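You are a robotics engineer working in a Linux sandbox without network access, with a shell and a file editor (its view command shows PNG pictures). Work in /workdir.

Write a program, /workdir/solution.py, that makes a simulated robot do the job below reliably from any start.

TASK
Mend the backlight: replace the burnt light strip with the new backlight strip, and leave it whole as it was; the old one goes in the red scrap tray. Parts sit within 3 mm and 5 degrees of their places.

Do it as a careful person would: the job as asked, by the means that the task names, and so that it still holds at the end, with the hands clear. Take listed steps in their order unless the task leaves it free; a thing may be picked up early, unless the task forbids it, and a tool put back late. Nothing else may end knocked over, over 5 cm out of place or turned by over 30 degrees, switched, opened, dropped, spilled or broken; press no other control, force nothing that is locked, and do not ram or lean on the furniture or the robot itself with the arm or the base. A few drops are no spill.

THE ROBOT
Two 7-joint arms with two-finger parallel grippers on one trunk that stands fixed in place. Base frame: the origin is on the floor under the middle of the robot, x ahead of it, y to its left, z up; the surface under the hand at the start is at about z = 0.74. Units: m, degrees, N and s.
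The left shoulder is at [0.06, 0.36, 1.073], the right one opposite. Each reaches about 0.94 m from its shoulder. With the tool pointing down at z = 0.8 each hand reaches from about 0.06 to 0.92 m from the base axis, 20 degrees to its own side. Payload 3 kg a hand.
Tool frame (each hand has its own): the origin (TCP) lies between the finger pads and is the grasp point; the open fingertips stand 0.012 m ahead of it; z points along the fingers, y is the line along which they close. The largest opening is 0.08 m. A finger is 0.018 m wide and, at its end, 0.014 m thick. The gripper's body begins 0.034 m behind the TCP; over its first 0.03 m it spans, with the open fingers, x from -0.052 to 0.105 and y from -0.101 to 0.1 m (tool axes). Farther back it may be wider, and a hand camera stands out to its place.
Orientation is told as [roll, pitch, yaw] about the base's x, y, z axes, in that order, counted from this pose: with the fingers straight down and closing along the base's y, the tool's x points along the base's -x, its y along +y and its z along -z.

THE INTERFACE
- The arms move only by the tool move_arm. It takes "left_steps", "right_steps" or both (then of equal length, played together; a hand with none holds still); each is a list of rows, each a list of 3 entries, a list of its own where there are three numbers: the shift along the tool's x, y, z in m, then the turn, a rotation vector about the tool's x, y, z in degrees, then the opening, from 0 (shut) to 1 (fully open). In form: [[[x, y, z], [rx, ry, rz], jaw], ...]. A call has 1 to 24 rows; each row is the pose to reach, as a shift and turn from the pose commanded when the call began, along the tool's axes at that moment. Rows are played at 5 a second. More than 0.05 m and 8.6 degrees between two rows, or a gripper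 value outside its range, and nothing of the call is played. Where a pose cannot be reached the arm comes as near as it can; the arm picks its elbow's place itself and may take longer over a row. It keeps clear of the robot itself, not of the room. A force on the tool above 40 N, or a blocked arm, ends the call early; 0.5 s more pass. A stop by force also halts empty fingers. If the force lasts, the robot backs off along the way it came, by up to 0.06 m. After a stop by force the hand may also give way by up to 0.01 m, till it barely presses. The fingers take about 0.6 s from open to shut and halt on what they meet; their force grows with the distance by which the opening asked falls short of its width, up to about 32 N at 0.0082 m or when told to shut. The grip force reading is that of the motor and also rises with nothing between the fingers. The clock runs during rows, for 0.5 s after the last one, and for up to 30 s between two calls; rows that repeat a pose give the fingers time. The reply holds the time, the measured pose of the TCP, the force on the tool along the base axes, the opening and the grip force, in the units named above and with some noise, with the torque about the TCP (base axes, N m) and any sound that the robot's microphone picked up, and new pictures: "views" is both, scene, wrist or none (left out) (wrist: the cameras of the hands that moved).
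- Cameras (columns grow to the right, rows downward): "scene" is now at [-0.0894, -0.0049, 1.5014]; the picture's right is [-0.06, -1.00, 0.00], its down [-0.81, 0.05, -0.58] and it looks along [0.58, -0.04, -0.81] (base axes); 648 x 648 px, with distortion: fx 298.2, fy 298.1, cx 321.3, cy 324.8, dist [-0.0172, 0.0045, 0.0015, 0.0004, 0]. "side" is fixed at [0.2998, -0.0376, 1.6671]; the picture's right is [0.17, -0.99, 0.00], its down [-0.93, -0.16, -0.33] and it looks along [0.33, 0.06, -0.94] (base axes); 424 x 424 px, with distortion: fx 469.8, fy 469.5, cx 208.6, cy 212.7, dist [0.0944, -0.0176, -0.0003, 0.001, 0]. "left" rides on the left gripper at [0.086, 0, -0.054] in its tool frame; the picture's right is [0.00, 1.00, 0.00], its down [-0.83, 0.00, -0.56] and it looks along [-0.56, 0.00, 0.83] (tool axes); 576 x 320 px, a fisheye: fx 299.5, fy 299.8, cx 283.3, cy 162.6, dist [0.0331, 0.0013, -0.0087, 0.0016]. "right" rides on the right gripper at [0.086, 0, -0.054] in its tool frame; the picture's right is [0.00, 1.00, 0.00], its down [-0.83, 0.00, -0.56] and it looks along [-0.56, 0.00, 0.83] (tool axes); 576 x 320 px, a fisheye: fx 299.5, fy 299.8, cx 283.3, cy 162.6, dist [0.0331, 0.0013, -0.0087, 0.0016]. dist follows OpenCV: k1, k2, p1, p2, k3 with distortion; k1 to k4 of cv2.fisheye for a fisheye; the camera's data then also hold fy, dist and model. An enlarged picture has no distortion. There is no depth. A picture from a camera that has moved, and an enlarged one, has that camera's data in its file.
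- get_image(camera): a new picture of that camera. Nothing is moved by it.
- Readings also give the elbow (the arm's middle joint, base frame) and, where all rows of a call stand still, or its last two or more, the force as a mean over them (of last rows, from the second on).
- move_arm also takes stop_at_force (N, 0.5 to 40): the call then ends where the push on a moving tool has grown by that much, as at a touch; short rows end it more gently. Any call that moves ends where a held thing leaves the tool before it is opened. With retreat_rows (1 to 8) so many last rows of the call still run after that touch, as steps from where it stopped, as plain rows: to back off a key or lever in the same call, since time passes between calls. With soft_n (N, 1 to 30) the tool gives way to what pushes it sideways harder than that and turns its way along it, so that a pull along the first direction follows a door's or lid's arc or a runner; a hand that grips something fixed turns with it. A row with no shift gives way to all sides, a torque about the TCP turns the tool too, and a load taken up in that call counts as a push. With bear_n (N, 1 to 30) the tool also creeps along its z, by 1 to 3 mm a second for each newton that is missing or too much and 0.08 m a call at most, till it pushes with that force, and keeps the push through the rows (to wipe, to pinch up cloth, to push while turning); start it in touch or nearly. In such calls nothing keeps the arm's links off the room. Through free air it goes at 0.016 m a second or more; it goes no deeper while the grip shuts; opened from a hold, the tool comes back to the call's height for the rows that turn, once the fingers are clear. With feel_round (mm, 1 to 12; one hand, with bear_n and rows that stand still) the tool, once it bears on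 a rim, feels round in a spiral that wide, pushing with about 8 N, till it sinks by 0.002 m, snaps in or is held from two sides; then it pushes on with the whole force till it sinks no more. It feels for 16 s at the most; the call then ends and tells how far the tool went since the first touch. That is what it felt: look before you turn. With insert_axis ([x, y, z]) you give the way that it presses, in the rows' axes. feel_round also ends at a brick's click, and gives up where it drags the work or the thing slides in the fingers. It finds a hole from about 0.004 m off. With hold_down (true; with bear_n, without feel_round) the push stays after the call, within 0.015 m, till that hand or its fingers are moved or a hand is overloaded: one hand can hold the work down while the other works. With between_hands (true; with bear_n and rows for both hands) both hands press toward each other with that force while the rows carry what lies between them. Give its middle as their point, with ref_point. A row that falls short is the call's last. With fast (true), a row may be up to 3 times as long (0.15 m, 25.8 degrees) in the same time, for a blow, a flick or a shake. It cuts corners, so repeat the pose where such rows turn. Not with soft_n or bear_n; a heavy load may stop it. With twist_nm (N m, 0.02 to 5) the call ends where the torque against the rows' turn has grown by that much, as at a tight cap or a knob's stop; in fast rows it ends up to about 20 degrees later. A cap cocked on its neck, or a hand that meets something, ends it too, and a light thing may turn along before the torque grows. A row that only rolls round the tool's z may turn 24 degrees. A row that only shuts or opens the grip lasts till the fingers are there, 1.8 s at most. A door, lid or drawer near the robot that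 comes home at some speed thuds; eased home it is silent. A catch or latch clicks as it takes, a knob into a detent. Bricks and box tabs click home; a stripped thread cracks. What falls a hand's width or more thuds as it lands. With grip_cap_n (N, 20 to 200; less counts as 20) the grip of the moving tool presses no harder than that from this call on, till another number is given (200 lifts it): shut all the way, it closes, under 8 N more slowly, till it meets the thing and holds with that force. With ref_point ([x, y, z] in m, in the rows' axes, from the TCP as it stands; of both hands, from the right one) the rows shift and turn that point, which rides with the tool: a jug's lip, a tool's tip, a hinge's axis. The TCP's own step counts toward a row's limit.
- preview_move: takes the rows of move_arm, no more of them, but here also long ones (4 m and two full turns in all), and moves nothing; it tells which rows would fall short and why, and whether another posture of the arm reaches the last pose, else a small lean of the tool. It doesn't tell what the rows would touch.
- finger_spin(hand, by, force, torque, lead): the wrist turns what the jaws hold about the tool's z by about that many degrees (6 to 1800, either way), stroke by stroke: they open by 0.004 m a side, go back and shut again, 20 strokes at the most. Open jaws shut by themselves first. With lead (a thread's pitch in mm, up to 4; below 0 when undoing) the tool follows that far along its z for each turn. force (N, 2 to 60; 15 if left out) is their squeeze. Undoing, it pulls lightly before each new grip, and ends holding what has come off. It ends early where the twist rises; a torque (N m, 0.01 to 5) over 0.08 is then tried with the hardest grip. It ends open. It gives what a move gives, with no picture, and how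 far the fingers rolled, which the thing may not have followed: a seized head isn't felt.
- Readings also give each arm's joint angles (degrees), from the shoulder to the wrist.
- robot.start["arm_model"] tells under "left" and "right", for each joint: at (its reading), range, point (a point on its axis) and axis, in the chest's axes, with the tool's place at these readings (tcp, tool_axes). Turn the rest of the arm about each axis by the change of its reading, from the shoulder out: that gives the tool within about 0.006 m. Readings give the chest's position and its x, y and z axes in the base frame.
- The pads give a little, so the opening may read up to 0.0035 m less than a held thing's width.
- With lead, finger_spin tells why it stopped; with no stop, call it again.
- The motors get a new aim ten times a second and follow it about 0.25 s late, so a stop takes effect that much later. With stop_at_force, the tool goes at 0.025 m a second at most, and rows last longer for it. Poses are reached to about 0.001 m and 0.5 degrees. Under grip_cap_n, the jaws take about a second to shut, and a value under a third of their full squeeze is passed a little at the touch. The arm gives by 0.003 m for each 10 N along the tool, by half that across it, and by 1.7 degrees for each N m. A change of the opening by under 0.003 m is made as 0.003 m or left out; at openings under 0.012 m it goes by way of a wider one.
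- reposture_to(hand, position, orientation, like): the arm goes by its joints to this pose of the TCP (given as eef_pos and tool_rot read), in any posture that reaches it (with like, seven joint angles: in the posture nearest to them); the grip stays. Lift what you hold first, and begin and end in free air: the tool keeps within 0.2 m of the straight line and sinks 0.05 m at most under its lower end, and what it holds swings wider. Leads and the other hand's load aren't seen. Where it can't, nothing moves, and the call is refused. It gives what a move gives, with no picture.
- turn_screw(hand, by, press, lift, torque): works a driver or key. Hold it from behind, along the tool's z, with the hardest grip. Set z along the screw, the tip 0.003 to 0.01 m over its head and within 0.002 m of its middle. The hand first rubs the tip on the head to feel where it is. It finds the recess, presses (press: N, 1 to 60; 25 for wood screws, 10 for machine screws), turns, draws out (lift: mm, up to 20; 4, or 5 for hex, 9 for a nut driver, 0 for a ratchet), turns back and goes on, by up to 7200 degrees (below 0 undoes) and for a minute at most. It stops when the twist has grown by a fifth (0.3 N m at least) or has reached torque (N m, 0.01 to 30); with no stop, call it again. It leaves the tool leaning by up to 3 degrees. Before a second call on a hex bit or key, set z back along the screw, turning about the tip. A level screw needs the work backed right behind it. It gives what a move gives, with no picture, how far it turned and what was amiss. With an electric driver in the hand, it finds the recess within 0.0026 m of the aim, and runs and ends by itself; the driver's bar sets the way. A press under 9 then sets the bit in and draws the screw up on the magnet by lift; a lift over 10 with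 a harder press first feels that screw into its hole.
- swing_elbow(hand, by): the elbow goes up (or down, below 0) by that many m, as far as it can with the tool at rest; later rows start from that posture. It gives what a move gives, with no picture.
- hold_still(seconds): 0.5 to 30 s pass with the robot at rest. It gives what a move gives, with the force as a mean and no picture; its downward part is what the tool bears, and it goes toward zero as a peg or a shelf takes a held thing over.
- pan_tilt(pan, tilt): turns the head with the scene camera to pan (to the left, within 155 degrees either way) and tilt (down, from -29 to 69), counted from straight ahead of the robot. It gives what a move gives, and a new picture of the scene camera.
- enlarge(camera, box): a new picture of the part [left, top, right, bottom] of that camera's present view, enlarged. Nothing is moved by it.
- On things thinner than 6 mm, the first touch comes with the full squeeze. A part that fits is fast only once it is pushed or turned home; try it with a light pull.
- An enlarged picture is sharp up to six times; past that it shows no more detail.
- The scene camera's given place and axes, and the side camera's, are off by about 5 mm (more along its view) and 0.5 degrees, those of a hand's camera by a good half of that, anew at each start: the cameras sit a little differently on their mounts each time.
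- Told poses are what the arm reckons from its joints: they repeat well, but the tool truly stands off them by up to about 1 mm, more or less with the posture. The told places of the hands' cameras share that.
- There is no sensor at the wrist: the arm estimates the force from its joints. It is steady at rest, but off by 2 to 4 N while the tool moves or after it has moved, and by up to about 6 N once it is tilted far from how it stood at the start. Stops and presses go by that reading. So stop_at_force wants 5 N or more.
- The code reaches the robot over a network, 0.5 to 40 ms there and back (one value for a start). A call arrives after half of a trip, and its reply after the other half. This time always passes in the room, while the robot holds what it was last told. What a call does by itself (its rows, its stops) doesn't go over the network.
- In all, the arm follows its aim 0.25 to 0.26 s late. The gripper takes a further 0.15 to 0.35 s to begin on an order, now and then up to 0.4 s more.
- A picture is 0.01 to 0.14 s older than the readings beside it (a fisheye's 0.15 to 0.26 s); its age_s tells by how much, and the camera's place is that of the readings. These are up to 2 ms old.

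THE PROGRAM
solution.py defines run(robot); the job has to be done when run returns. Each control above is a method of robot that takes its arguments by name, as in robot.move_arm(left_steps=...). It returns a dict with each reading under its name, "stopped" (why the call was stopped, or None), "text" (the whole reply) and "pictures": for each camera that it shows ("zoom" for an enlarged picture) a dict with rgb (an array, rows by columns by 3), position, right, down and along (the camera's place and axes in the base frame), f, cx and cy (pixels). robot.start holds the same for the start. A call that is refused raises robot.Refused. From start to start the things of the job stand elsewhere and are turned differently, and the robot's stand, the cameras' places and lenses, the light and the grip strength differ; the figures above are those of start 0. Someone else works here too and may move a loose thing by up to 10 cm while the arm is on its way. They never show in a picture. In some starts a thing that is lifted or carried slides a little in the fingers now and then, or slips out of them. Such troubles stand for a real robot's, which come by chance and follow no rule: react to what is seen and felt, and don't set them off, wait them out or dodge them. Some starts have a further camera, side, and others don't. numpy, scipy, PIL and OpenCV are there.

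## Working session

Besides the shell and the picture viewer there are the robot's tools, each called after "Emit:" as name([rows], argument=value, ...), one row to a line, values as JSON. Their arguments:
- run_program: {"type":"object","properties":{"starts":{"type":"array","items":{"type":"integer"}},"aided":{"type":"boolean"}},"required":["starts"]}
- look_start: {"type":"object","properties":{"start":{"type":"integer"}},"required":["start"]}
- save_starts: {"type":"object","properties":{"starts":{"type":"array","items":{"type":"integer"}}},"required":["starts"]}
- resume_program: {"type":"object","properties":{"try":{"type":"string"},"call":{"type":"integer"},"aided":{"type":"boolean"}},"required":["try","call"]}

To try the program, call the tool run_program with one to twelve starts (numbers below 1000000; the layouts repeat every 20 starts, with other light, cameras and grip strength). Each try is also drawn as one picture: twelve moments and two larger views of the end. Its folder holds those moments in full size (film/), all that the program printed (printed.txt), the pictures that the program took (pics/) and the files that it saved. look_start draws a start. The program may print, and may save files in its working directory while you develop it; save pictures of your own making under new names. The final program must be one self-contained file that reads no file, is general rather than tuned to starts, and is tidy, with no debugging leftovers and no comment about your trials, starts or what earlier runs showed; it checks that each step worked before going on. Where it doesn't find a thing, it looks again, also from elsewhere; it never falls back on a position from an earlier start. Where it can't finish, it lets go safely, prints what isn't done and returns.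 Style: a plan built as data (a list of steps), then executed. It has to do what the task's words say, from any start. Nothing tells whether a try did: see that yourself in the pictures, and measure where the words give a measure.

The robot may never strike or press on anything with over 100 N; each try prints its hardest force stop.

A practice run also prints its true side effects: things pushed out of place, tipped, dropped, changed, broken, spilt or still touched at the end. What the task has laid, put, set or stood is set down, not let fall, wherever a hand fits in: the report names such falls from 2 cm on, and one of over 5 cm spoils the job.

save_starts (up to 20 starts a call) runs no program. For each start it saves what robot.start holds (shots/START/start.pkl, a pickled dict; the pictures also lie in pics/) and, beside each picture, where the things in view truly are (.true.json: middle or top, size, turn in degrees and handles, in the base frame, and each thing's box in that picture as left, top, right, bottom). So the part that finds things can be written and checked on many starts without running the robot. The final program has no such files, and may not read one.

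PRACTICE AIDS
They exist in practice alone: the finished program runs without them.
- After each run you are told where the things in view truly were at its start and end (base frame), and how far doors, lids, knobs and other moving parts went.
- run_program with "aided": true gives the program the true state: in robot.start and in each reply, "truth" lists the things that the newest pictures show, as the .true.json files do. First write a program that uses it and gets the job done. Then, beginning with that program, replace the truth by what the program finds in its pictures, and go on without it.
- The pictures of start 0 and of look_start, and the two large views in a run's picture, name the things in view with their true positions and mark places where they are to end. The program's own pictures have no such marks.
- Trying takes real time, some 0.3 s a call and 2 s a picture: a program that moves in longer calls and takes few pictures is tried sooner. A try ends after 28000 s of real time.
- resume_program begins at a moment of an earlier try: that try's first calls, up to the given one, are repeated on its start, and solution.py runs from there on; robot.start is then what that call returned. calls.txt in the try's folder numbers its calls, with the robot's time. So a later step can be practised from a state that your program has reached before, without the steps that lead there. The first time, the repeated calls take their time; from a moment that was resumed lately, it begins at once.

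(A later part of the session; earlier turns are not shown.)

```bash
cd /workdir && sed -n 1,520p src/g_job.py
```

```text
# ---------------------------------------------------------------- the parts

@dataclass(eq=False)
class Kind:
    """What parts of one kind have in common. Lengths in m."""
    shape: Shape
    widths: tuple           # the least and the most that the jaws read when they hold it
    entry: float            # how high over its seat it stays if it misses
    inside: float           # the height under which it has found its way in
    snap: float             # the hardest push that may be needed to snap it on; 0 if it is only laid in
    viewpoint: np.ndarray   # the tool's pose for a close look, in the axes of its grip
    pecks: list             # shifts along its x and y, in mm, to try when it misses its seat
    play: np.ndarray = None     # how far it may sit off its usual place in the fingers, if the hand's camera can tell
    leeway: float = 0.045   # how far to either side of its usual grip the fingers can take it
    dig: float = 0.0        # how much deeper than usual the fingers feel for one whose height is unsure
    droop: float = 0.0      # how far it may hang down unseen
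    leans: tuple = ()       # for a toppled one: how the hand leans to grip it, and to let it go so that it stands


ACROSS = [(0, 0), (0, 0), (1, 0), (-1, 0)]
AROUND = [(0, 0), (0, 1.2), (0, -1.2), (1.2, 0), (-1.2, 0)]
SHORT_OF = [(-0.4, 0), (-0.4, 0), (0, 1), (0, -1), (-1.2, 0), (0.8, 0)]
LONG = Kind(LONG_BAR, (0.01, 0.014), 0.009, 0.0065, 38, frame(0.08, 0, -0.06), ACROSS, spread_of(0.5, 0.1, 0.3, 1.5, 0.5, 0.2))
SHORT = replace(LONG, shape=SHORT_BAR, viewpoint=frame(0.02, 0, -0.05), play=spread_of(0.5, 2, 0.3, 1.5, 0.5, 0.2))
SHEET = Kind(DIFFUSER, (0.002, 0.006), 0.014, 0.003, 0, frame(-0.04, 0, -0.06), SHORT_OF, dig=0.016, droop=0.03)
LIGHT = Kind(STRIP, (0.0145, 0.0185), 0.008, 0.003, 0, frame(0.02, 0, -0.05), AROUND, spread_of(0.8, 1.5, 1.5, 1.5, 0.5, 0.5))
PIN_CAP = Kind(CAP, (0.0105, 0.0145), 0.0065, 0.0053, 16, frame(-0.056, 0, -0.07), AROUND, leeway=0.005, dig=0.006)
TOPPLED = [replace(PIN_CAP, widths=(0.0105, 0.0175), snap=0, leans=leans) for leans in ((42, -22), (-22, 42))]


@dataclass(eq=False)
class Part:
    name: str
    kind: Kind
    arm: Arm                    # the arm that handles it
    grip: np.ndarray            # the tool's pose in the part's axes
    seat: np.ndarray = None     # its pose in the pan's axes
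    park: np.ndarray = None     # where it waits, in the axes of the pan as first found
    hold: tuple = None          # where the other hand holds the pan down meanwhile: x, y, z
    offset: float = 0.0         # how far from its grip it is pulled off, to leave room for that hand
    pose: np.ndarray = None     # where it lies; None while it is seated or carried
    in_hand: np.ndarray = None  # its pose in the tool's axes while it is carried
    astray: bool = False        # whether its place, on the board or in the fingers, is unsure
    trail: list = ()            # the poses that it passed just before it slipped out of the fingers


def grip_for(arm, x, y, z):
    """A grip across a part's x, with the camera on the arm's own side. y counts toward that side."""
    return frame(x, y * arm.out, z, -90 * arm.out) @ DOWN


# ---------------------------------------------------------------- the job

BOARD = 0.748               # about how high the board is, till it has been felt
BOARD_EDGES = (-0.197, -0.477), (0.135, 0.41)       # in the axes of the pan as first found
ATTEMPTS = 8                # at each step
CARRY = 0.049               # a carried part's foot over the board: just clear of the closed pan
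CLEAR = 0.085               # an empty hand over the board
OPEN = 0.024                # the fingers on their way to a part
CAP_GRIP = 0, 0, 0.013      # in a support pin's axes
SOLES = np.array([(x, y, 12 - (abs(y) > 28) * (16 + (abs(y) - 28) / 0.6))       # their underside, and the gap between them
                  for x in range(-10, 11, 2) for y in range(-46, 47, 2)]) * MM
LOOKOUTS = [(0, 0, 0), (0, 0, 90), (0, 0.12, 0), (0, -0.12, 0), (0.12, 0, 0), (-0.12, 0, 0), (0, 0.3, 0), (0, -0.3, 0)]
SHIFTS = sorted(itertools.product(np.arange(-20, 21) * 0.006, np.arange(-25, 26) * 0.012), key=norm)


class Job:
    def __init__(self, robot):
        self.link = Link(robot)
        self.left, self.right = left, right = self.link.arms
        self.pan = self.bench = self.tray = self.rests = frame(0.6, 0, BOARD)
        self.bars = [
            Part('right rim bar', SHORT, right, grip_for(right, 0, 0, 0.0127), frame(0, -0.15125, 0.0313, -90),
                 frame(-0.105, -0.39), (0, 0.005, 0.0285)),
            Part('left rim bar', SHORT, left, grip_for(left, 0, 0, 0.0127), frame(0, 0.15125, 0.0313, 90),
                 frame(-0.144, 0.09), (0, -0.005, 0.0285)),
            Part('near rim bar', LONG, right, grip_for(right, 0, 0, 0.0127), frame(-0.09125, 0, 0.0313),
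                 frame(-0.144, -0.14), (-0.04, 0.065, 0.0285), 0.065),
            Part('far rim bar', LONG, right, grip_for(right, 0, 0, 0.0127), frame(0.09125, 0, 0.0313),
                 frame(-0.182, -0.03), (0.03, 0.065, 0.0285), 0.065)]
        self.diffuser = Part('diffuser', SHEET, right, grip_for(right, -0.0895, 0, 0.0152), frame(z=0.027), frame(0.04, -0.34))
        self.caps = [Part('left support pin', PIN_CAP, left, grip_for(left, *CAP_GRIP), park=frame(-0.182, 0.16)),
                     Part('right support pin', PIN_CAP, right, grip_for(right, *CAP_GRIP), park=frame(-0.098, -0.23))]
        self.burnt = Part('burnt strip', LIGHT, left, grip_for(left, 0, 0.026, 0.0085))
        self.new = Part('new strip', LIGHT, left, self.burnt.grip)
        self.parts = self.bars + [self.diffuser] + self.caps + [self.burnt, self.new]
        self.row = None

    # ---- what stands where

    @property
    def board(self):
        return self.bench[2, 3]

    def other(self, arm):
        return self.right if arm is self.left else self.left

    def seated(self, part):
        return part.pose is None and part.in_hand is None and part.seat is not None

    def at_seat(self, part):
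        """Whether a part is in its seat or right over it."""
        if part.seat is None:
            return False
        way = gap(self.pan @ part.seat, self.place_of(part))
        return norm(way[:2]) < 0.007 and (part.kind is PIN_CAP or abs(way[5]) < 2 * DEG)

    def place_of(self, part):
        if part.in_hand is not None:
            return part.arm.pose @ part.in_hand
        return self.pan @ part.seat if self.seated(part) else part.pose

    def placed(self, *but):
        """The parts whose place is known, as a list of (shape, pose)."""
        places = [(part, self.place_of(part)) for part in self.parts if part not in but]
        return [(part.kind.shape, pose) for part, pose in places if pose is not None]

    def fittings(self, shape, places):
        """What stays in the other rows of the open pan: a shape at some (y, z) of each, in the pan's axes."""
        rows = [] if self.seated(self.diffuser) else [x for x in ROWS if x != self.row]
        return [(shape, frame(x * MM, y * MM, z * MM)) for x in rows for y, z in places]

    def surroundings(self, part):
        """All that is known to stand on the board, but for this part."""
        inside = self.fittings(STRIP, [(0, 9)]) + self.fittings(CAP, [(y, 11) for y in PINS])
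        return (self.placed(part) + [(shape, self.pan @ pose) for shape, pose in inside]
                + [(PAN, self.pan), (TRAY, self.tray), (RESTS, self.rests)])

    def on_board(self, points):
        flat = apply(inv(self.bench), points)[..., :2]
        return np.all((flat > BOARD_EDGES[0]) & (flat < BOARD_EDGES[1]))

    def is_free(self, part, points):
        """Whether these points lie over all that surrounds a part."""
        return np.all(relief(points, self.surroundings(part), 0) < points[:, 2] + 0.0015)

    def lowest(self, part, grip):
        """How far over a pose the open fingers stay, round a part, if they are not to land on or grip anything else."""
        points, between = apply(grip, SOLES), np.abs(SOLES[:, 1]) < OPEN / 2
        needs = relief(points, self.surroundings(part), self.board) - points[:, 2]
        ground, ridge = needs[~between].max(), needs[between].max()
        return ridge + 0.0015 if ridge > ground + 0.001 else ground - 0.001

    def has_room(self, part, pose):
        """Whether the open fingers can get round a part that lies at this pose."""
        return self.lowest(part, pose @ part.grip) < 0.003

    def best_grip(self, part):
        """The tool's pose that leaves the fingers most room round a loose part, as near to the usual one as may be."""
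        ways = []
        for turn, share in itertools.product(range(-90, 90, 15) if part in self.caps else [0], np.linspace(-1, 1, 7)):
            grip = part.pose @ part.grip @ frame(yaw=turn) @ frame(share * part.kind.leeway)
            ways.append((max(self.lowest(part, grip) / MM, 0) + abs(turn) / 90 + abs(share) / 2, grip))
        grip = min(ways, key=lambda way: way[0])[1]
        return part.arm.handy(grip) if part in self.caps else grip

    def room_near(self, part, pose, sliding=False):
        """The nearest place to a pose, if any, where a part can lie and be gripped; with sliding, one that it can slide to."""
        feet, shares = apply(pose, part.kind.shape.feet), np.linspace(1, 0.25, 8 if sliding else 1)
        for x, y in SHIFTS[:300 if sliding else None]:
            if (self.on_board(feet + (x, y, 0)) and self.has_room(part, frame(x, y) @ pose)
                    and all(self.is_free(part, feet + (x * share, y * share, 0)) for share in shares)):
                return frame(x, y) @ pose
        return None

    def fit_pan(self, arm, view, spread):
        """Measure the pan by its edges, its pins and, from high enough, its bars; tells whether it showed."""
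        bars = [bar for bar in self.bars if self.seated(bar) and view.eye[2] > self.board + 0.15]
        group = [(PAN, np.eye(4))] + [(bar.kind.shape, bar.seat) for bar in bars] + self.fittings(CAP, [(y, 11) for y in PINS])
        pose, support = fit(view, group, self.pan, spread, self.placed(*bars))
        if support > 0.7:
            self.pan = level(pose, arm.board)
        return support > 0.7

    def fit_part(self, part, view, guess, spread):
        return fit(view, [(part.kind.shape, np.eye(4))], guess, spread, self.placed(part) + [(PAN, self.pan)])

    # ---- looking

    def over_pan(self, arm, x, y, z, turn=90):
        """A tool pose in the pan's axes. y counts toward the arm's side; turn brings the camera round to that side."""
        return self.pan @ frame(x, y * arm.out, z, -turn * arm.out) @ DOWN

    def go_home(self, arm):
        home = self.bench @ frame(-0.02, 0.32 * arm.out, 0.17, -90 * arm.out) @ DOWN
        if norm(gap(arm.aim, home)) > 0.02:
            try:
                arm.travel(home, self.board + CLEAR)
            except Trouble:
                arm.unfold(home[2, 3])
            arm.swing(home)

    def overlook(self, arm, place, turn):
        """A view of a place from high above: by this arm, or by the other one if the place is well on that side.

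        With no turn, the picture's width lies along the length of what has that place."""
        if (place[1, 3] - self.bench[1, 3]) * arm.out < -0.15:
            arm = self.other(arm)
        self.go_home(self.other(arm))
        goal = arm.handy(level(place, self.board + 0.28) @ frame(yaw=-turn * arm.out) @ DOWN) @ frame(0.05)
        goal[0, 3] = min(goal[0, 3], self.bench[0, 3] + 0.05)
        reach = goal[:2, 3] - arm.shoulder[:2]
        goal[:2, 3] = arm.shoulder[:2] + reach * np.clip(norm(reach), 0.35, 0.72) / norm(reach)
        arm.travel(goal, self.board + CLEAR)
        return arm.look()

    def locate(self, name, shape, arm, near):
        """Look for a thing from above, first where it should be, then round about. Gives the view and the pose."""
        for x, y, turn in LOOKOUTS:
            centre = frame(x, y) @ near
            for _ in range(2):
                view = self.overlook(arm, centre, turn)
                pose, score = spot(view, shape, centre, [])
                if score < 0.25 or norm(gap(centre, pose)[:2]) < 0.04:
                    break
                centre = frame(*pose[:3, 3], yaw_of(near))
            if score > 0.45:
                return view, pose
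        raise Trouble(f'the {name} is not to be seen')

    def resting(self, part, pose):
        """The poses in which a part may have come to rest at a place: on what is there, in its seat or half in it."""
        things, places, seats = self.surroundings(part), [pose], []
        way = np.full(6, np.inf) if part.seat is None else gap(self.pan @ part.seat, pose)
        if part is self.diffuser:
            things.append((LEDGE, self.pan))
            shifts = [(0, 0.004, -0.004) if abs(shift) < 0.012 else (shift,) for shift in way[:2]]
            places += [self.pan @ frame(x, y) for x, y in itertools.product(*shifts) if abs(way[5]) < 5 * DEG]
        elif norm(way[:2]) < 0.015:
            seats = [self.pan @ part.seat]
        return [settle(part.kind.shape, place, things, self.board) for place in places] + seats

    def candidates(self, part, view, centre):
        """Where a part that is astray may lie: by its colour if that shows, else by where it was lost."""
        shape, things = part.kind.shape, self.surroundings(part)
        spots = [spot(view, shape, level(centre, self.board + height), things) for height in (0, 0.015, 0.03, 0.045)]
        spots = [plug_ahead(view, pose) if shape is STRIP else pose for pose, score in spots if score > 0.45]
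        rests = [rest for pose in spots if self.on_board(pose[:3, 3])
                 for rest in self.resting(part, pose) if abs(rest[2, 3] - pose[2, 3]) < 0.012]
        return rests or [rest for pose in [part.pose, *part.trail] for rest in self.resting(part, pose)]

    def sightings(self, part, view, centre):
        """The poses round a centre at which a view shows a part, the likeliest first."""
        shape, things = part.kind.shape, self.surroundings(part)
        twins = [(other, pose) for other, pose in things if other.patch[0] == shape.patch[0]]
        if part in self.caps:
            pose, score = spot(view, shape, frame(*centre[:2, 3], self.board + 0.006, yaw_of(self.bench)), twins)
            return [pose] if score > 0.32 and self.on_board(pose[:3, 3]) else []
        fits = [self.fit_part(part, view, guess, spread_of(4, 4, 0.5, 1, 2, 0.1)) for guess in self.candidates(part, view, centre)]
        poses = [pose for pose, support in sorted(fits, key=lambda result: -result[1])
                 if support > 0.6 and np.mean(relief(apply(pose, shape.feet), twins, 0) > 0) < 0.4]
        return poses and poses + self.resting(part, poses[0])

    def track_down(self, part):
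        """Look for a part that is astray, first where it was lost, then round about. Gives the likely poses."""
        for x, y, turn in LOOKOUTS:
            centre = frame(x, y) @ part.pose
            poses = self.sightings(part, self.overlook(part.arm, centre, turn), centre)
            if poses:
                return poses
        raise Trouble(f'the {part.name} is not to be seen')

    def close_view(self, part, pose):
        self.go_home(self.other(part.arm))
        part.arm.opening = OPEN
        part.arm.travel(level(pose) @ part.grip @ part.kind.viewpoint, self.board + CLEAR)
        return part.arm.look()

    def measure_cap(self, cap):
        """Measure a loose support pin by its outline. One that has toppled goes to the arm that can stand it up."""
        near = pose = self.track_down(cap)[0] if cap.astray else cap.pose
        view, was_astray, cap.astray = self.close_view(cap, near), cap.astray, True
        patch = blue_patch(view, apply(near, (0, 0, 0.0075)))
        if patch is None:
            raise Trouble(f'the {cap.name} is not where it was')
        for _ in range(2):
            x, y, tip = stance(view, patch, pose)
            ground = relief(np.array([(x, y, 0)]), self.surroundings(cap), self.board)[0]
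            pose = frame(x, y, min(ground, self.board + 0.016), yaw_of(self.bench) if tip is None else (tip + 90) % 180 - 90)
        if norm(gap(near, pose)[:2]) > 0.012:
            raise Trouble(f'the {cap.name} is not where it was')
        cap.kind = PIN_CAP if tip is None else TOPPLED[not -90 <= tip < 90]
        cap.pose, cap.astray = pose, was_astray or tip is not None
        if tip is not None and cap.arm is not self.diffuser.arm:
            self.hand_over(cap, self.diffuser.arm)
            self.measure_cap(cap)

    def measure(self, part):
        """Measure from close by where a loose part lies."""
        if part in self.caps:
            return self.measure_cap(part)
        guesses = self.track_down(part) if part.astray else [part.pose]
        along = 0.5 if part in self.bars else 3         # a bar's open end shows two edges
        spread = spread_of(3, 3, 0.5, 0.5, 1, 0.1) if part.astray else spread_of(3, along, 0.2, 0.1, 1.5)
        view = self.close_view(part, guesses[0])
        pose, support = max((self.fit_part(part, view, guess, spread) for guess in guesses), key=lambda result: result[1])
        if support < 0.5 or not (part.astray or ends_show(view, part.kind.shape, pose, self.placed(part) + [(PAN, self.pan)])):
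            part.astray = True
            raise Trouble(f'the {part.name} is not where it was')
        part.pose = pose if part.astray else level(pose)

    def take_stock(self):
        """See whether any of the parts that wait on the board has been moved."""
        for part in self.parts:
            if part.pose is not None and part.park is not None and not part.astray:
                with suppress(Trouble):
                    pose = self.track_down(part)[0]
                    if norm(gap(part.pose, pose)[:2]) > 0.008:
                        part.pose, part.astray = pose, True

    def take_turn(self, arm):
        """Send the other arm away, and measure the pan with this one."""
        self.pan, self.bench = level(self.pan, arm.board), level(self.bench, arm.board)
        x, y, turn = (-0.025, 0.065, 45) if self.seated(self.diffuser) else (0, 0.11, 90)
        for _ in range(3):
            self.go_home(self.other(arm))
            arm.travel(self.over_pan(arm, x, y, 0.125, turn), self.board + CLEAR)
            if self.fit_pan(arm, arm.look(), spread_of(3, 3, 0.2, 0.03, 1.2)):
                return
            view, self.pan = self.locate('pan', PAN if self.seated(self.diffuser) else OPEN_PAN, arm, self.pan)
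            self.fit_pan(arm, view, spread_of(6, 6, 0.2, 0.03, 2))
        raise Trouble('the pan cannot be measured')

    # ---- handling one part

    def grip_on(self, part):
        return part.grip @ frame(part.offset if self.at_seat(part) else 0)

    def close_on(self, part, grip, depth=0.0):
        """Come down on a part with the open hand to a pose, feel on for some depth or stop short by it, and grip."""
        arm = part.arm
        arm.glide(raised(grip, 0.022))
        if arm.touch(raised(grip, max(-depth, 0)), 10, 0.025):
            if arm.pose[2, 3] > grip[2, 3] + max(part.kind.dig, 0.008):
                raise Trouble(f'something is in the way of gripping the {part.name}')
        elif depth > MM:
            arm.touch(raised(grip, -depth))
        arm.set_jaws(0)
        if not part.kind.widths[0] < arm.width < part.kind.widths[1]:
            raise Trouble(f'the {part.name} is not between the fingers')

    def take_along(self, part, gripped_at):
        """From now on the gripped part rides with the hand."""
        grip = self.grip_on(part)
        x, _, z = gap(gripped_at, self.place_of(part) @ grip)[:3]
        part.in_hand, part.pose, part.trail = frame(x, 0, z) @ inv(grip), None, ()
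        self.link.sounds = ''

    def rest_on_pan(self, arm, x, y, z):
        """Touch the pan with shut fingers, leaning toward the shoulder for reach. Gives the push read in free air."""
        place = self.pan @ frame(x, y, z + 0.0128)
        away = (place[:3, 3] - arm.shoulder) * [1, 1, 0]
        lean = np.cross(away / norm(away), [0, 0, 1]) * np.interp(norm(away), [0.6, 0.8], [7, 12]) * DEG
        goal = frame(*place[:3, 3]) @ nudge(np.r_[0, 0, 0, lean]) @ frame(yaw=yaw_of(place) - 90 * arm.out) @ DOWN
        arm.opening = 0
        arm.swing(frame(0, 0.06 * arm.out, 0.08) @ goal)
        arm.glide(raised(goal, 0.03))
        arm.glide(raised(goal, 0.006), 0.06, rest=2)
        free = arm.push
        if not arm.touch(raised(goal, -0.006), 6):
            raise Trouble('there is nothing to hold down')
        return free

    def pull_off(self, part):
        """Pull a gripped push fit off the pan, while the other hand holds that down as hard as it needs."""
        arm, helper = part.arm, self.other(part.arm)
        unloaded = self.rest_on_pan(helper, *part.hold)
        gripped_at, start, free = arm.pose, arm.pose[2, 3], arm.push
        self.link.sounds = ''
        for _ in range(45):
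            rise, pull, press = arm.pose[2, 3] - start, free - arm.push, helper.push - unloaded
            if 'pop' in self.link.sounds or rise > 0.008 and pull < 3:
                self.take_along(part, gripped_at)
                helper.move(raised(helper.pose, 0.02), 0.05, bump=True)
                return self.go_home(helper)
            if rise > 0.018:
                break
            if press < 8 or rise > 0.0015 and press < min(2 * pull + 6, 32):
                helper.move(raised(helper.aim, -0.001), 0.01, rest=2, bump=True)
            else:
                arm.move(raised(arm.aim, 0.001), 0.005, rest=1, bump=True)
        arm.move(raised(arm.aim, start - arm.aim[2, 3]), 0.015)
        raise Trouble(f'the {part.name} does not come off')

    def take_out(self, part):
        """Grip a part that is in its seat, and free it."""
        arm, grip = part.arm, self.place_of(part) @ self.grip_on(part)
        arm.opening = OPEN
        if part.kind.snap:
            arm.swing(raised(grip, 0.08))
            self.close_on(part, grip)
            self.pull_off(part)
        else:
            arm.travel(raised(grip, 0.08), self.board + CLEAR)
            self.close_on(part, grip)
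            self.take_along(part, arm.pose)

    def hand_over(self, cap, arm):
        cap.arm, cap.grip = arm, grip_for(arm, *CAP_GRIP)

    def drag(self, part, place):
        """Press on a part with shut fingers, and slide it to a place."""
        arm, shift = part.arm, (place - part.pose)[:2, 3]
        height = relief(np.zeros((1, 3)), [(part.kind.shape, np.eye(4))], 0)[0]
        top = arm.handy(level(part.pose) @ frame(z=height + 0.012) @ DOWN)
        arm.opening = 0
        arm.travel(raised(top, 0.012), self.board + CLEAR)
        arm.touch(raised(top, -0.006), 6)
        arm.move(frame(*shift * (1 + 0.004 / max(norm(shift), MM))) @ arm.aim, 0.03, bump=True, bear_n=8)
        self.link.lose_aims()
        part.pose, part.trail = frame(*shift) @ part.pose, ()

    def pick_up(self, part):
        """Grip a loose part, or slide it clear if the fingers have no room. One that was astray stays so till it is set down."""
        self.measure(part)
        arm, rough, part.astray = part.arm, part.astray or not self.has_room(part, part.pose), True
        if part.kind.snap and self.at_seat(part):
            part.pose = self.pan @ part.seat
            self.take_out(part)
        else:
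            grip = self.best_grip(part) if rough else part.pose @ part.grip
            lowest = self.lowest(part, grip)
            if lowest > 0.0065 and part not in self.caps:
                place = self.room_near(part, raised(part.pose, 0.002), sliding=True)
                if place is not None:
                    self.drag(part, place)
                    raise Trouble(f'the {part.name} had to be slid clear first')
            if part.park is None:
                part.park = inv(self.bench) @ level(part.pose)
            arm.glide(raised(grip, 0.05))
            self.close_on(part, grip, min(part.kind.dig * rough, -min(lowest, 0.0065)))
            self.take_along(part, arm.pose)
        part.astray = rough
        if rough:
            arm.glide(raised(arm.aim, 0.02), 0.04)

    def check_hold(self, part):
        """Make sure that a carried part is still in the fingers, and measure how it sits there. Gives the view."""
        view = part.arm.look()
        if part.kind.snap and self.link.snapped:
            raise Trouble(f'the {part.name} has snapped on to the pan')
        if part.arm.width < part.kind.widths[0]:
            raise Trouble(f'the {part.name} has left the fingers')
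        if part.kind.play is not None:
            held, slid = (self.fit_part(part, view, raised(self.place_of(part), -slide), part.kind.play) for slide in (0, 0.005))
            pose, support = slid if slid[1] > held[1] + 0.1 else held
            if support > 0.5:
                part.in_hand = inv(part.arm.pose) @ pose
            else:
                part.astray = True
        return view

    def bring(self, part, pose, speed=0.1):
        part.arm.glide(pose @ inv(part.in_hand), speed)

    def lift(self, part):
        """Lift a carried part just clear of the pan. Gives whether it had to rise."""
        sag = 0.15 * abs(part.in_hand[0, 3]) if part in self.bars else part.kind.droop
        here, height = part.arm.aim @ part.in_hand, self.board + CARRY + sag + 0.025 * part.astray
        low = here[2, 3] < height - 0.002
        if low:
            self.bring(part, level(here, height), 0.05)
        return low

    def carry(self, part, goal):
        """Bring a carried part over its goal. Gives the view from there."""
        if self.lift(part):
            self.check_hold(part)
            self.lift(part)
        self.bring(part, level(goal, (part.arm.aim @ part.in_hand)[2, 3]))
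        return self.check_hold(part)

    def let_go(self, part, pose):
        """Open the fingers from a part, which then lies at this pose or, with none, is seated."""
        part.pose, part.in_hand = pose, None
        part.arm.set_jaws(OPEN)
        part.arm.glide(raised(part.arm.aim, 0.03), 0.08)

    def set_down(self, part, goal):
        """Lower a carried part to a pose under it till it touches, and let it go."""
        arm = part.arm
        self.bring(part, level(goal, self.board + CARRY - 0.005), 0.05)
        if not arm.touch(raised(goal, 0.008) @ inv(part.in_hand), 10, 0.025):
            arm.touch(raised(goal, -0.012) @ inv(part.in_hand))
        part.astray = self.place_of(part)[2, 3] > goal[2, 3] + 0.008
        self.let_go(part, level(self.place_of(part), goal[2, 3]))

    def tip_over(self, cap):
        """Grip a toppled support pin with the hand leaning one way, and let it go with the hand leaning the other."""
        arm = cap.arm
        for lean, opening in zip(cap.kind.leans, (0, OPEN)):
            goal = cap.pose @ cap.grip @ frame(pitch=lean)
            arm.glide(raised(goal, 0.032))
            arm.glide(raised(goal, 0.01), 0.05)
            arm.touch(raised(goal, -0.002))
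            arm.move(raised(arm.aim, 0.001), 0.02, bump=True)
            arm.set_jaws(opening)
            arm.glide(raised(arm.aim, 0.03), 0.05)

    def stand_up(self, cap):
        """Lay a toppled support pin on the parked diffuser, where the hand has room to lean, and right it there."""
        place = level(self.diffuser.pose) @ frame(0, -0.015, 0.002)
        for _ in range(5):
            self.carry(cap, place)
            self.set_down(cap, place)
            cap.astray = True
            self.measure(cap)
            if cap.kind.leans and abs(gap(place, cap.pose)[5]) < 25 * DEG:
                self.tip_over(cap)
            self.pick_up(cap)
            if not cap.kind.leans:
                return
        raise Trouble(f'the {cap.name} does not stay upright')

    def push_home(self, part):
        """Press a push fit on till it snaps. A bar that is down but off along its length takes once it is slid."""
        arm, free = part.arm, part.arm.push
        for _ in range(14):
```

```bash
cd /workdir && sed -n 520,760p src/g_job.py
```

```text
        for _ in range(14):
            if self.link.snapped or arm.push - free > part.kind.snap:
                break
            if arm.move(raised(arm.aim, -0.0015), 0.008, rest=1, bump=True)['stopped']:
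                break
        down = raised(arm.pose, -0.0005)
        for slide in (0, -2, 2, -4.5, 4.5):
            if part in self.bars and not self.link.snapped:
                arm.move(down @ frame(slide * MM), 0.01, rest=1, bump=True)

    def peck(self, part, goal):
        """Lower a carried part to a pose under it; tells whether it went home there."""
        arm, kind = part.arm, part.kind
        self.bring(part, raised(goal, max(kind.entry + 0.007, self.place_of(part)[2, 3] - goal[2, 3] - 0.02)), 0.05)
        self.bring(part, raised(goal, kind.entry + 0.002), 0.015)
        width = arm.width
        arm.touch(raised(goal, -0.003) @ inv(part.in_hand), 6, 0.007)
        entered = (self.place_of(part) @ part.grip)[2, 3] - (goal @ part.grip)[2, 3] < kind.inside
        if not kind.snap:
            return entered and arm.width < width + 0.0002       # one that is caught at its far side pries the jaws apart
        if entered:
            self.push_home(part)
        if not self.link.snapped:                               # it may yet take as the push comes off
            arm.move(raised(arm.pose, 0.004), 0.015, rest=1, bump=True)
        return self.link.snapped

    def seat_part(self, part):
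        """Bring a carried part into its seat."""
        arm = part.arm
        aside = frame(0.014 * np.sign(inv(part.seat)[0, 3])) if part in self.bars else np.eye(4)
        for x, y in part.kind.pecks:
            view = self.carry(part, self.pan @ part.seat @ aside)
            if part.astray:
                raise Trouble(f'the {part.name} sits askew in the fingers')
            if part is not self.diffuser and not self.fit_pan(arm, view, spread_of(1, 1, 0.2, 0.03, 0.3)):
                raise Trouble('the pan is not where it was')
            if self.peck(part, self.pan @ part.seat @ frame(x * MM, y * MM)):
                arm.move(raised(arm.aim, arm.pose[2, 3] - arm.aim[2, 3]), 0.02, bump=True)
                return self.let_go(part, None)
        raise Trouble(f'the {part.name} does not go into its seat')

    def feel_diffuser(self, arm, x, y, turn):
        """Touch the diffuser with shut fingers. Gives how high the board is if the diffuser lies flat in the pan."""
        arm.opening = 0
        arm.travel(self.over_pan(arm, x, y, 0.07, turn), self.board + CLEAR)
        if not arm.touch(raised(arm.aim, -0.06), 6):
            raise Trouble('the diffuser is not to be felt')
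        return arm.pose[2, 3] - 0.0408

    # ---- the steps; each one goes on from whatever state an attempt before it has left

    def survey(self):
        """With the arms aside, find the pan, the tray and the new strip roughly with the head's camera."""
        for arm in (self.left, self.right):
            arm.opening = 0
            arm.glide(frame(0.45, 0.45 * arm.out, 1.0) @ DOWN)
        for pan, tilt in ((0, 50), (-25, 45), (25, 45)):
            view = View(self.link.call('pan_tilt', pan=pan, tilt=tilt)['pictures']['scene'])
            pose, score = spot(view, PAN, frame(0.6, 0, BOARD), [], 0.5)
            if score > 0.6:
                self.pan = self.bench = pose
                break
        self.tray = spot(view, TRAY, self.pan @ frame(yaw=90), [], 0.55)[0]
        self.new.pose = spot(view, STRIP, self.pan @ frame(z=0.01, yaw=90), [(PAN, self.pan)], 0.5)[0]

    def calibrate_camera(self, arm):
        """Feel how high the closed pan is, then learn the camera's true place from three views of it."""
        self.pan = self.locate('pan', PAN, arm, self.pan)[1]
        self.go_home(self.other(arm))
        self.pan = level(self.pan, self.feel_diffuser(arm, -0.02, 0.07, 0))
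        arm.fix, views = np.eye(4), []
        for x, y, turn in ((-0.04, 0.05, 0), (0, 0.11, 90), (0.03, 0.07, 175)):
            arm.travel(self.over_pan(arm, x, y, 0.15, turn), self.board + CLEAR)
            views.append(arm.look())
        group = [(bar.kind.shape, bar.seat) for bar in self.bars]
        pose, support = fit(views[1], group, self.pan, spread_of(8, 8, 3, 0.1, 2), [])
        if support < 0.5:
            raise Trouble('the pan is not where it was')
        arm.fix, pose = calibrate(views, group, level(pose, self.pan[2, 3]))
        self.pan = self.bench = level(pose)
        arm.board = self.board
        self.take_turn(arm)

    def find_new_strip(self):
        view, pose = self.locate('new strip', STRIP, self.new.arm, level(self.new.pose, self.board + 0.01))
        self.new.pose = self.rests = plug_ahead(view, pose)

    def set_aside(self, part):
        if self.seated(part):
            self.take_turn(part.arm)
            self.take_out(part)
        elif part.astray and part.in_hand is None:
            self.pick_up(part)
        if part.in_hand is None:
            return
        if part.kind.leans:
            self.stand_up(part)
        goal = self.room_near(part, self.bench @ part.park)
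        if goal is None:
            raise Trouble(f'there is no room for the {part.name}')
        self.carry(part, goal)
        self.set_down(part, goal)
        if part in self.caps:
            self.hand_over(part, self.link.arms[self.caps.index(part)])

    def find_burnt_strip(self):
        """The burnt strip is the one that has yellowed."""
        for turn in (90, 0):
            view = self.overlook(self.left, self.pan, turn)
            tints = [yellowness(view, self.pan, [(x, y, 11) for y in (-84, -78, -72, 16, 26, 36)]) for x in ROWS]
            if max(tints) > np.median(tints) + 0.05:
                break
        else:
            raise Trouble('no strip looks burnt')
        self.row = x = ROWS[np.argmax(tints)]
        self.burnt.seat = self.new.seat = frame(x * MM, 0, 0.009)
        for cap, y, lens in zip(self.caps, PINS, (-52, 104)):
            cap.seat, cap.hold = frame(x * MM, y * MM, 0.011), (x * MM, lens * MM, 0.0155)

    def scrap(self, part):
        """Lay a part in the tray, and make sure that it lies inside."""
        if part.in_hand is not None:
            (self.set_aside if part.astray else self.seat_part)(part)
        self.tray = self.locate('tray', TRAY, part.arm, level(self.tray, self.board))[1]
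        goal = raised(self.tray, 0.004)
        part.park = inv(self.bench) @ goal
        if self.seated(part):
            self.take_turn(part.arm)
            self.take_out(part)
        else:
            self.pick_up(part)
        if fit(self.carry(part, goal), [(TRAY, np.eye(4))], self.tray, spread_of(3, 3, 1, 0.1, 1), self.placed())[1] < 0.5:
            raise Trouble('the tray is not where it was')
        self.set_down(part, goal)
        view, self.tray = self.locate('tray', TRAY, part.arm, self.tray)
        pose, score = spot(view, STRIP, raised(self.tray, 0.004), [(STRIP, self.new.pose)])
        ends = apply(inv(self.tray) @ pose, [(0, -0.132, 0), (0, 0.132, 0)])
        if score < 0.4 or np.any(np.abs(ends[:, :2]) > (0.036, 0.152)):
            part.astray = True
            raise Trouble(f'the {part.name} is not in the tray')

    def put_in(self, part):
        if part.in_hand is not None or part.astray and part.park is not None:
            self.set_aside(part)
        if not self.seated(part):
            self.take_turn(part.arm)
            self.pick_up(part)
            if part.astray:
                raise Trouble(f'the {part.name} has to be laid straight first')
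            self.seat_part(part)
        if part is self.diffuser and self.feel_diffuser(part.arm, 0, 0, 90) > self.board + 0.0035:
            part.pose, part.astray = self.pan @ part.seat, True
            raise Trouble('the diffuser does not lie flat')

    def finish(self):
        """Look the closed pan over, and draw both hands back."""
        self.take_turn(self.right)
        self.go_home(self.right)

    def plan(self):
        """The steps of the job: what each is for, its action and that action's arguments."""
        return ([('find the things', self.survey)]
                + [(f'calibrate the {arm.side} camera', self.calibrate_camera, arm) for arm in (self.right, self.left)]
                + [('find the new strip', self.find_new_strip)]
                + [(f'take off the {part.name}', self.set_aside, part) for part in self.bars + [self.diffuser]]
                + [('find the burnt strip', self.find_burnt_strip)]
                + [(f'take off the {cap.name}', self.set_aside, cap) for cap in self.caps]
                + [('scrap the burnt strip', self.scrap, self.burnt)]
                + [(f'put in the {part.name}', self.put_in, part)
                   for part in [self.new] + self.caps[::-1] + [self.diffuser] + self.bars[::-1]]
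                + [('look the backlight over', self.finish)])

    # ---- when something goes wrong

    def stand_back(self):
        """Note a part that has snapped on or left the fingers, and take the hands that carry nothing out of the work."""
        self.link.call('hold_still', seconds=1)
        for part in self.parts:
            if part.in_hand is not None and part.kind.snap and self.link.snapped:
                part.arm.touch(self.pan @ part.seat @ inv(part.in_hand))
                self.let_go(part, None)
            elif part.in_hand is not None and part.arm.width < part.kind.widths[0]:
                part.trail = [level(pose @ part.in_hand) for pose in part.arm.trail()]
                part.pose, part.in_hand, part.astray = level(self.place_of(part)), None, True
        idle = [arm for arm in self.link.arms if not any(part.arm is arm and part.in_hand is not None for part in self.parts)]
        for arm in idle:
            if arm.width > 0.002:
                arm.set_jaws(OPEN)
            arm.unfold(self.board + CLEAR)
        for arm in idle:
            self.go_home(arm)

    def carry_out(self, name, action, *arguments):
        """Do a step, starting it anew when it goes wrong; tells whether it got done."""
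        for attempt in range(ATTEMPTS):
            try:
                if attempt:
                    self.stand_back()
                if attempt % 4 == 3 and all(part.in_hand is None for part in self.parts):
                    self.take_stock()
                action(*arguments)
                return True
            except (Trouble, self.link.robot.Refused) as trouble:
                print(f'Could not {name}: {trouble}.')
        return False

    def give_up(self):
        """Set down what is held, and draw the hands back."""
        self.stand_back()
        for part in self.parts:
            if part.in_hand is not None:
                self.set_aside(part)
        for arm in (self.left, self.right):
            arm.rise_to(self.board + 2 * CLEAR)


def run(robot):
    job = Job(robot)
    steps = job.plan()
    while steps and job.carry_out(*steps[0]):
        steps.pop(0)
    if steps:
        job.carry_out('let go', job.give_up)
        print('Not done:', '; '.join(name for name, *_ in steps))
```

```bash
cd /workdir && cat src/a_geom.py src/b_shapes.py src/c_view.py
```

```text
"""Mend the backlight: open it, swap the burnt light strip for the new one, close it again."""
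import itertools
from contextlib import suppress
from dataclasses import dataclass, field, replace

import cv2
import numpy as np
from scipy.optimize import least_squares, linprog
from scipy.spatial import ConvexHull
from scipy.spatial.transform import Rotation

MM = 0.001
DEG = np.pi / 180


# ---------------------------------------------------------------- poses (4 x 4 matrices)

def frame(x=0.0, y=0.0, z=0.0, yaw=0.0, pitch=0.0, roll=0.0):
    pose = np.eye(4)
    pose[:3, :3] = Rotation.from_euler('xyz', [roll, pitch, yaw], degrees=True).as_matrix()
    pose[:3, 3] = x, y, z
    return pose


def nudge(step):
    """The pose of a shift (m) and a rotation vector (rad), six numbers in all."""
    pose = np.eye(4)
    pose[:3, :3] = Rotation.from_rotvec(step[3:]).as_matrix()
    pose[:3, 3] = step[:3]
    return pose


def gap(a, b):
    """The shift and rotation vector that lead from pose a to pose b, in a's axes."""
    rel = np.linalg.inv(a) @ b
    return np.r_[rel[:3, 3], Rotation.from_matrix(rel[:3, :3]).as_rotvec()]


def apply(pose, points):
    return np.asarray(points) @ pose[:3, :3].T + pose[:3, 3]


def raised(pose, height):
    return frame(z=height) @ pose


def yaw_of(pose):
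    return np.degrees(np.arctan2(pose[1, 0], pose[0, 0]))


def level(pose, z=None):
    """The pose without its tilt, and at another height if one is given."""
    return frame(pose[0, 3], pose[1, 3], pose[2, 3] if z is None else z, yaw_of(pose))


inv = np.linalg.inv
norm = np.linalg.norm
DOWN = frame(pitch=180)                     # the tool with its fingers straight down


# ---------------------------------------------------------------- shapes
# Each shape has its origin under its middle and its length along y. Sizes are given in mm.

def box(half_x, y0, y1, z0, z1, x=0):
    """The low and the high corner of a box."""
    return np.array([(x - half_x, y0, z0), (x + half_x, y1, z1)]) * MM


def corners(block):
    return np.array(list(itertools.product(*block.T)))


def circle(radius, z, y=0, count=16):
    angles = np.linspace(0, 2 * np.pi, count, endpoint=False)
    return np.c_[radius * np.cos(angles), y + radius * np.sin(angles), np.full(count, z)] * MM


def walls(half_x, half_y, thick, top, notch=0):
    """Four walls, less a notch to either side of the long ones' middle."""
    return ([box(thick / 2, *span, 0, top, side * (half_x - thick / 2))
             for side in (-1, 1) for span in ((-half_y, -notch), (notch, half_y))]
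            + [box(half_x, y, y + thick, 0, top) for y in (-half_y, half_y - thick)])


def ring(half_x, half_y, z, notch=0):
    """The sides of a rectangle, anticlockwise, less a notch to either side of each one's middle."""
    sides = []
    for quarter, (across, along) in enumerate([(half_x, half_y), (half_y, half_x)] * 2):
        for a, b in ((-along, -notch), (notch, along)):
            sides.append(apply(frame(yaw=90 * quarter), np.array([(across, a, z), (across, b, z)]) * MM))
    return sides


@dataclass
class Shape:
    """boxes hide what is behind them. patch tells how the shape shows from afar: its colours, and the half width,
    half length and height of a rectangle that has them. hulls are convex pieces that show by their outline;
    rims are edges that are brighter on their left than on their right; voids are lines with no such edge.
    A side seen at a slope under gloss mirrors what is round it, and so counts as background."""
    boxes: list
    patch: tuple = None
    hulls: list = field(default_factory=list)
    rims: list = field(default_factory=list)
    voids: list = field(default_factory=list)
    gloss: float = 0.0

    @property
    def feet(self):
        """Points, 2.5 mm apart at most, that cover the ground under the shape."""
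        xs, ys = (np.linspace(-half, half, int(half / 1.25) + 2) for half in self.patch[1:3])
        return np.stack(np.meshgrid(xs, ys, 0), -1).reshape(-1, 3) * MM

    def outline(self, eye):
        segments = []
        for hull in map(ConvexHull, self.hulls):
            facing = hull.equations @ [*eye, 1] > self.gloss * eye[2]
            for face, corner in np.argwhere(facing[:, None] & ~facing[hull.neighbors]):
                segments.append(hull.points[np.delete(hull.simplices[face], corner)])
        return segments

    def hides(self, eye, points):
        """Which of the points the shape hides from the eye; all in the shape's own axes."""
        rays, hidden = np.where(np.abs(points - eye) < 1e-9, 1e-9, points - eye).T, np.zeros(len(points), bool)
        for low, high in self.boxes:
            a, b = (low + 0.05 * MM - eye)[:, None] / rays, (high - 0.05 * MM - eye)[:, None] / rays
            enter, leave = np.minimum(a, b).max(0), np.maximum(a, b).min(0)
            hidden |= (enter < leave) & (enter < 1) & (leave > 0)
        return hidden


def relief(points, things, floor):
    """The height of the top of what stands at each point: one of things, a list of (shape, pose), or the floor."""
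    heights = np.full(len(points), floor)
    for shape, pose in things:
        local, boxes = apply(inv(pose), points)[:, None, :2], np.array(shape.boxes)
        over = ((local >= boxes[:, 0, :2]) & (local <= boxes[:, 1, :2])).all(2)
        heights = np.maximum(heights, np.max(over * (boxes[:, 1, 2] + pose[2, 3]), 1))
    return heights


def settle(shape, pose, things, floor):
    """The pose in which a shape comes to rest on things or on the floor; it may slope the ways in which it is long."""
    ground = relief(apply(level(pose), shape.feet), things, floor)
    limits = [(-0.36, 0.36) if half > 20 else (0, 0) for half in shape.patch[1:3]] + [(0, None)]
    across, along, height = linprog([0, 0, 1], -(shape.feet + (0, 0, 1)), -ground, bounds=limits).x
    return level(pose, height) @ frame(pitch=-np.arctan(across) / DEG, roll=np.arctan(along) / DEG)


def bar_shape(length):
    block = box(5.9, -length / 2, length / 2, 0, 11.9)
    return Shape([block], (['black', 'slate'], 6, length / 2, 9), [corners(block)], gloss=0.3)


def disc(radius, z, y):
    return np.vstack([circle(radius * 1.04, z, y, 8), [(0, y * MM, (z + 0.01) * MM)]])


LENSES = (-104, -52, 0, 52, 104)
PINS = (78, -26)
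ROWS = (-55, 0, 55)

PAN = Shape([box(95, -155, 155, 0, 4)] + walls(95, 155, 8, 27) + walls(95, 155, 3, 41, 20)
            + [box(7, -132, 132, 0, 9, x) for x in ROWS],
            (['white'], 84, 144, 33), rims=ring(95, 155, 41, 26), voids=ring(98.7, 158.7, 41, 26))
OPEN_PAN = replace(PAN, patch=(['white', 'grey'], 96, 156, 38))
LEDGE = Shape([box(95, -155, 155, 0, 27)])          # what bears the diffuser
DIFFUSER = Shape([box(91.5, -151.5, 151.5, 0, 2)] + walls(91.5, 151.5, 4, 14), (['white', 'grey'], 91.5, 151.5, 8),
                 rims=ring(91.5, 151.5, 14) + ring(87.4, 147.4, 2.1))
TRAY = Shape([box(42.5, -152.5, 152.5, 0, 4)] + walls(42.5, 152.5, 2, 22), (['red'], 43, 153, 13),
             [corners(box(42, -152, 152, 4, 22))])
LONG_BAR, SHORT_BAR = bar_shape(280), bar_shape(160)
CAP = Shape([box(4, -4, 4, 0, 10)], (['blue', 'navy'], 5.5, 5.5, 8),
            [np.vstack([circle(6.4, 0), circle(6.4, 10), circle(0.9, 15.6)])])
STRIP = Shape([box(8.5, -132, 132, 0, 2), box(7, 118, 130, 0, 10)] + [box(6, y - 6, y + 6, 0, 6.5) for y in LENSES],
              (['white', 'tan'], 8.5, 132, 3),
              [corners(box(8.5, -132, 132, 0, 2))] + [disc(1.6, 6.9, y) for y in LENSES] + [disc(2.1, 2.05, y) for y in PINS])
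RESTS = Shape([box(15, y - 4, y + 4, -10, 0) for y in (-94, 0, 94)], (['tan'], 15, 98, 0))


# ---------------------------------------------------------------- pictures

def camera_frame(picture, origin):
    """The pose with the axes of a picture's camera and this origin."""
    axes = Rotation.from_matrix(np.transpose([picture['right'], picture['down'], picture['along']]))
    return nudge(np.r_[origin, axes.as_rotvec()])


class View:
    """A picture and its camera, at the told pose unless a better one is known.

    fingers is what of the robot shows in the picture, as a list of (shape, pose)."""

    def __init__(self, picture, pose=None, fingers=()):
        self.rgb, self.fingers = picture['rgb'].astype(np.float32), list(fingers)
        self.pose = camera_frame(picture, picture['position']) if pose is None else pose
        self.focal = np.array([picture['f'], picture.get('fy', picture['f'])])
        self.centre = np.array([picture['cx'], picture['cy']])
        self.model, self.dist = picture.get('model'), picture.get('dist')

    @property
    def eye(self):
        return self.pose[:3, 3]

    def project(self, points):
        """Pixels of points in the base frame; far outside the picture for what is behind the lens."""
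        local = apply(inv(self.pose), points)
        flat = local[..., :2] / np.maximum(local[..., 2:], 1e-4)
        radius = np.maximum(norm(flat, axis=-1, keepdims=True), 1e-9)
        if self.model == 'fisheye':
            angle = np.arctan(radius)
            flat = flat * angle * np.polyval([*self.dist[::-1], 1], angle ** 2) / radius
        elif self.model:
            k1, k2, p1, p2, k3 = self.dist
            x, y, r2 = flat[..., :1], flat[..., 1:], np.minimum(radius ** 2, 4)
            flat = flat * np.polyval([k3, k2, k1, 1], r2) + np.concatenate(
                [2 * p1 * x * y + p2 * (r2 + 2 * x * x), p1 * (r2 + 2 * y * y) + 2 * p2 * x * y], -1)
        return np.where(local[..., 2:] > 0.005, flat * self.focal + self.centre, -1e4)

    def shows(self, pixels, margin=0):
        limit = np.array(self.rgb.shape[1::-1]) - 1 - margin
        return ((pixels >= margin) & (pixels <= limit)).all(-1)

    def sees(self, points, things):
        """Which of the points are in the picture and not hidden by things, a list of (shape, pose)."""
        seen = self.shows(self.project(points), 3)
        for shape, pose in self.fingers + things:
            seen[seen] = ~shape.hides(apply(inv(pose), self.eye), apply(inv(pose), points[seen]))
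        return seen


def sample(image, pixels):
    """The image's values at an array of rows by columns of pixel places."""
    return cv2.remap(image, pixels.astype(np.float32), None, cv2.INTER_CUBIC, borderMode=cv2.BORDER_REPLICATE)
```

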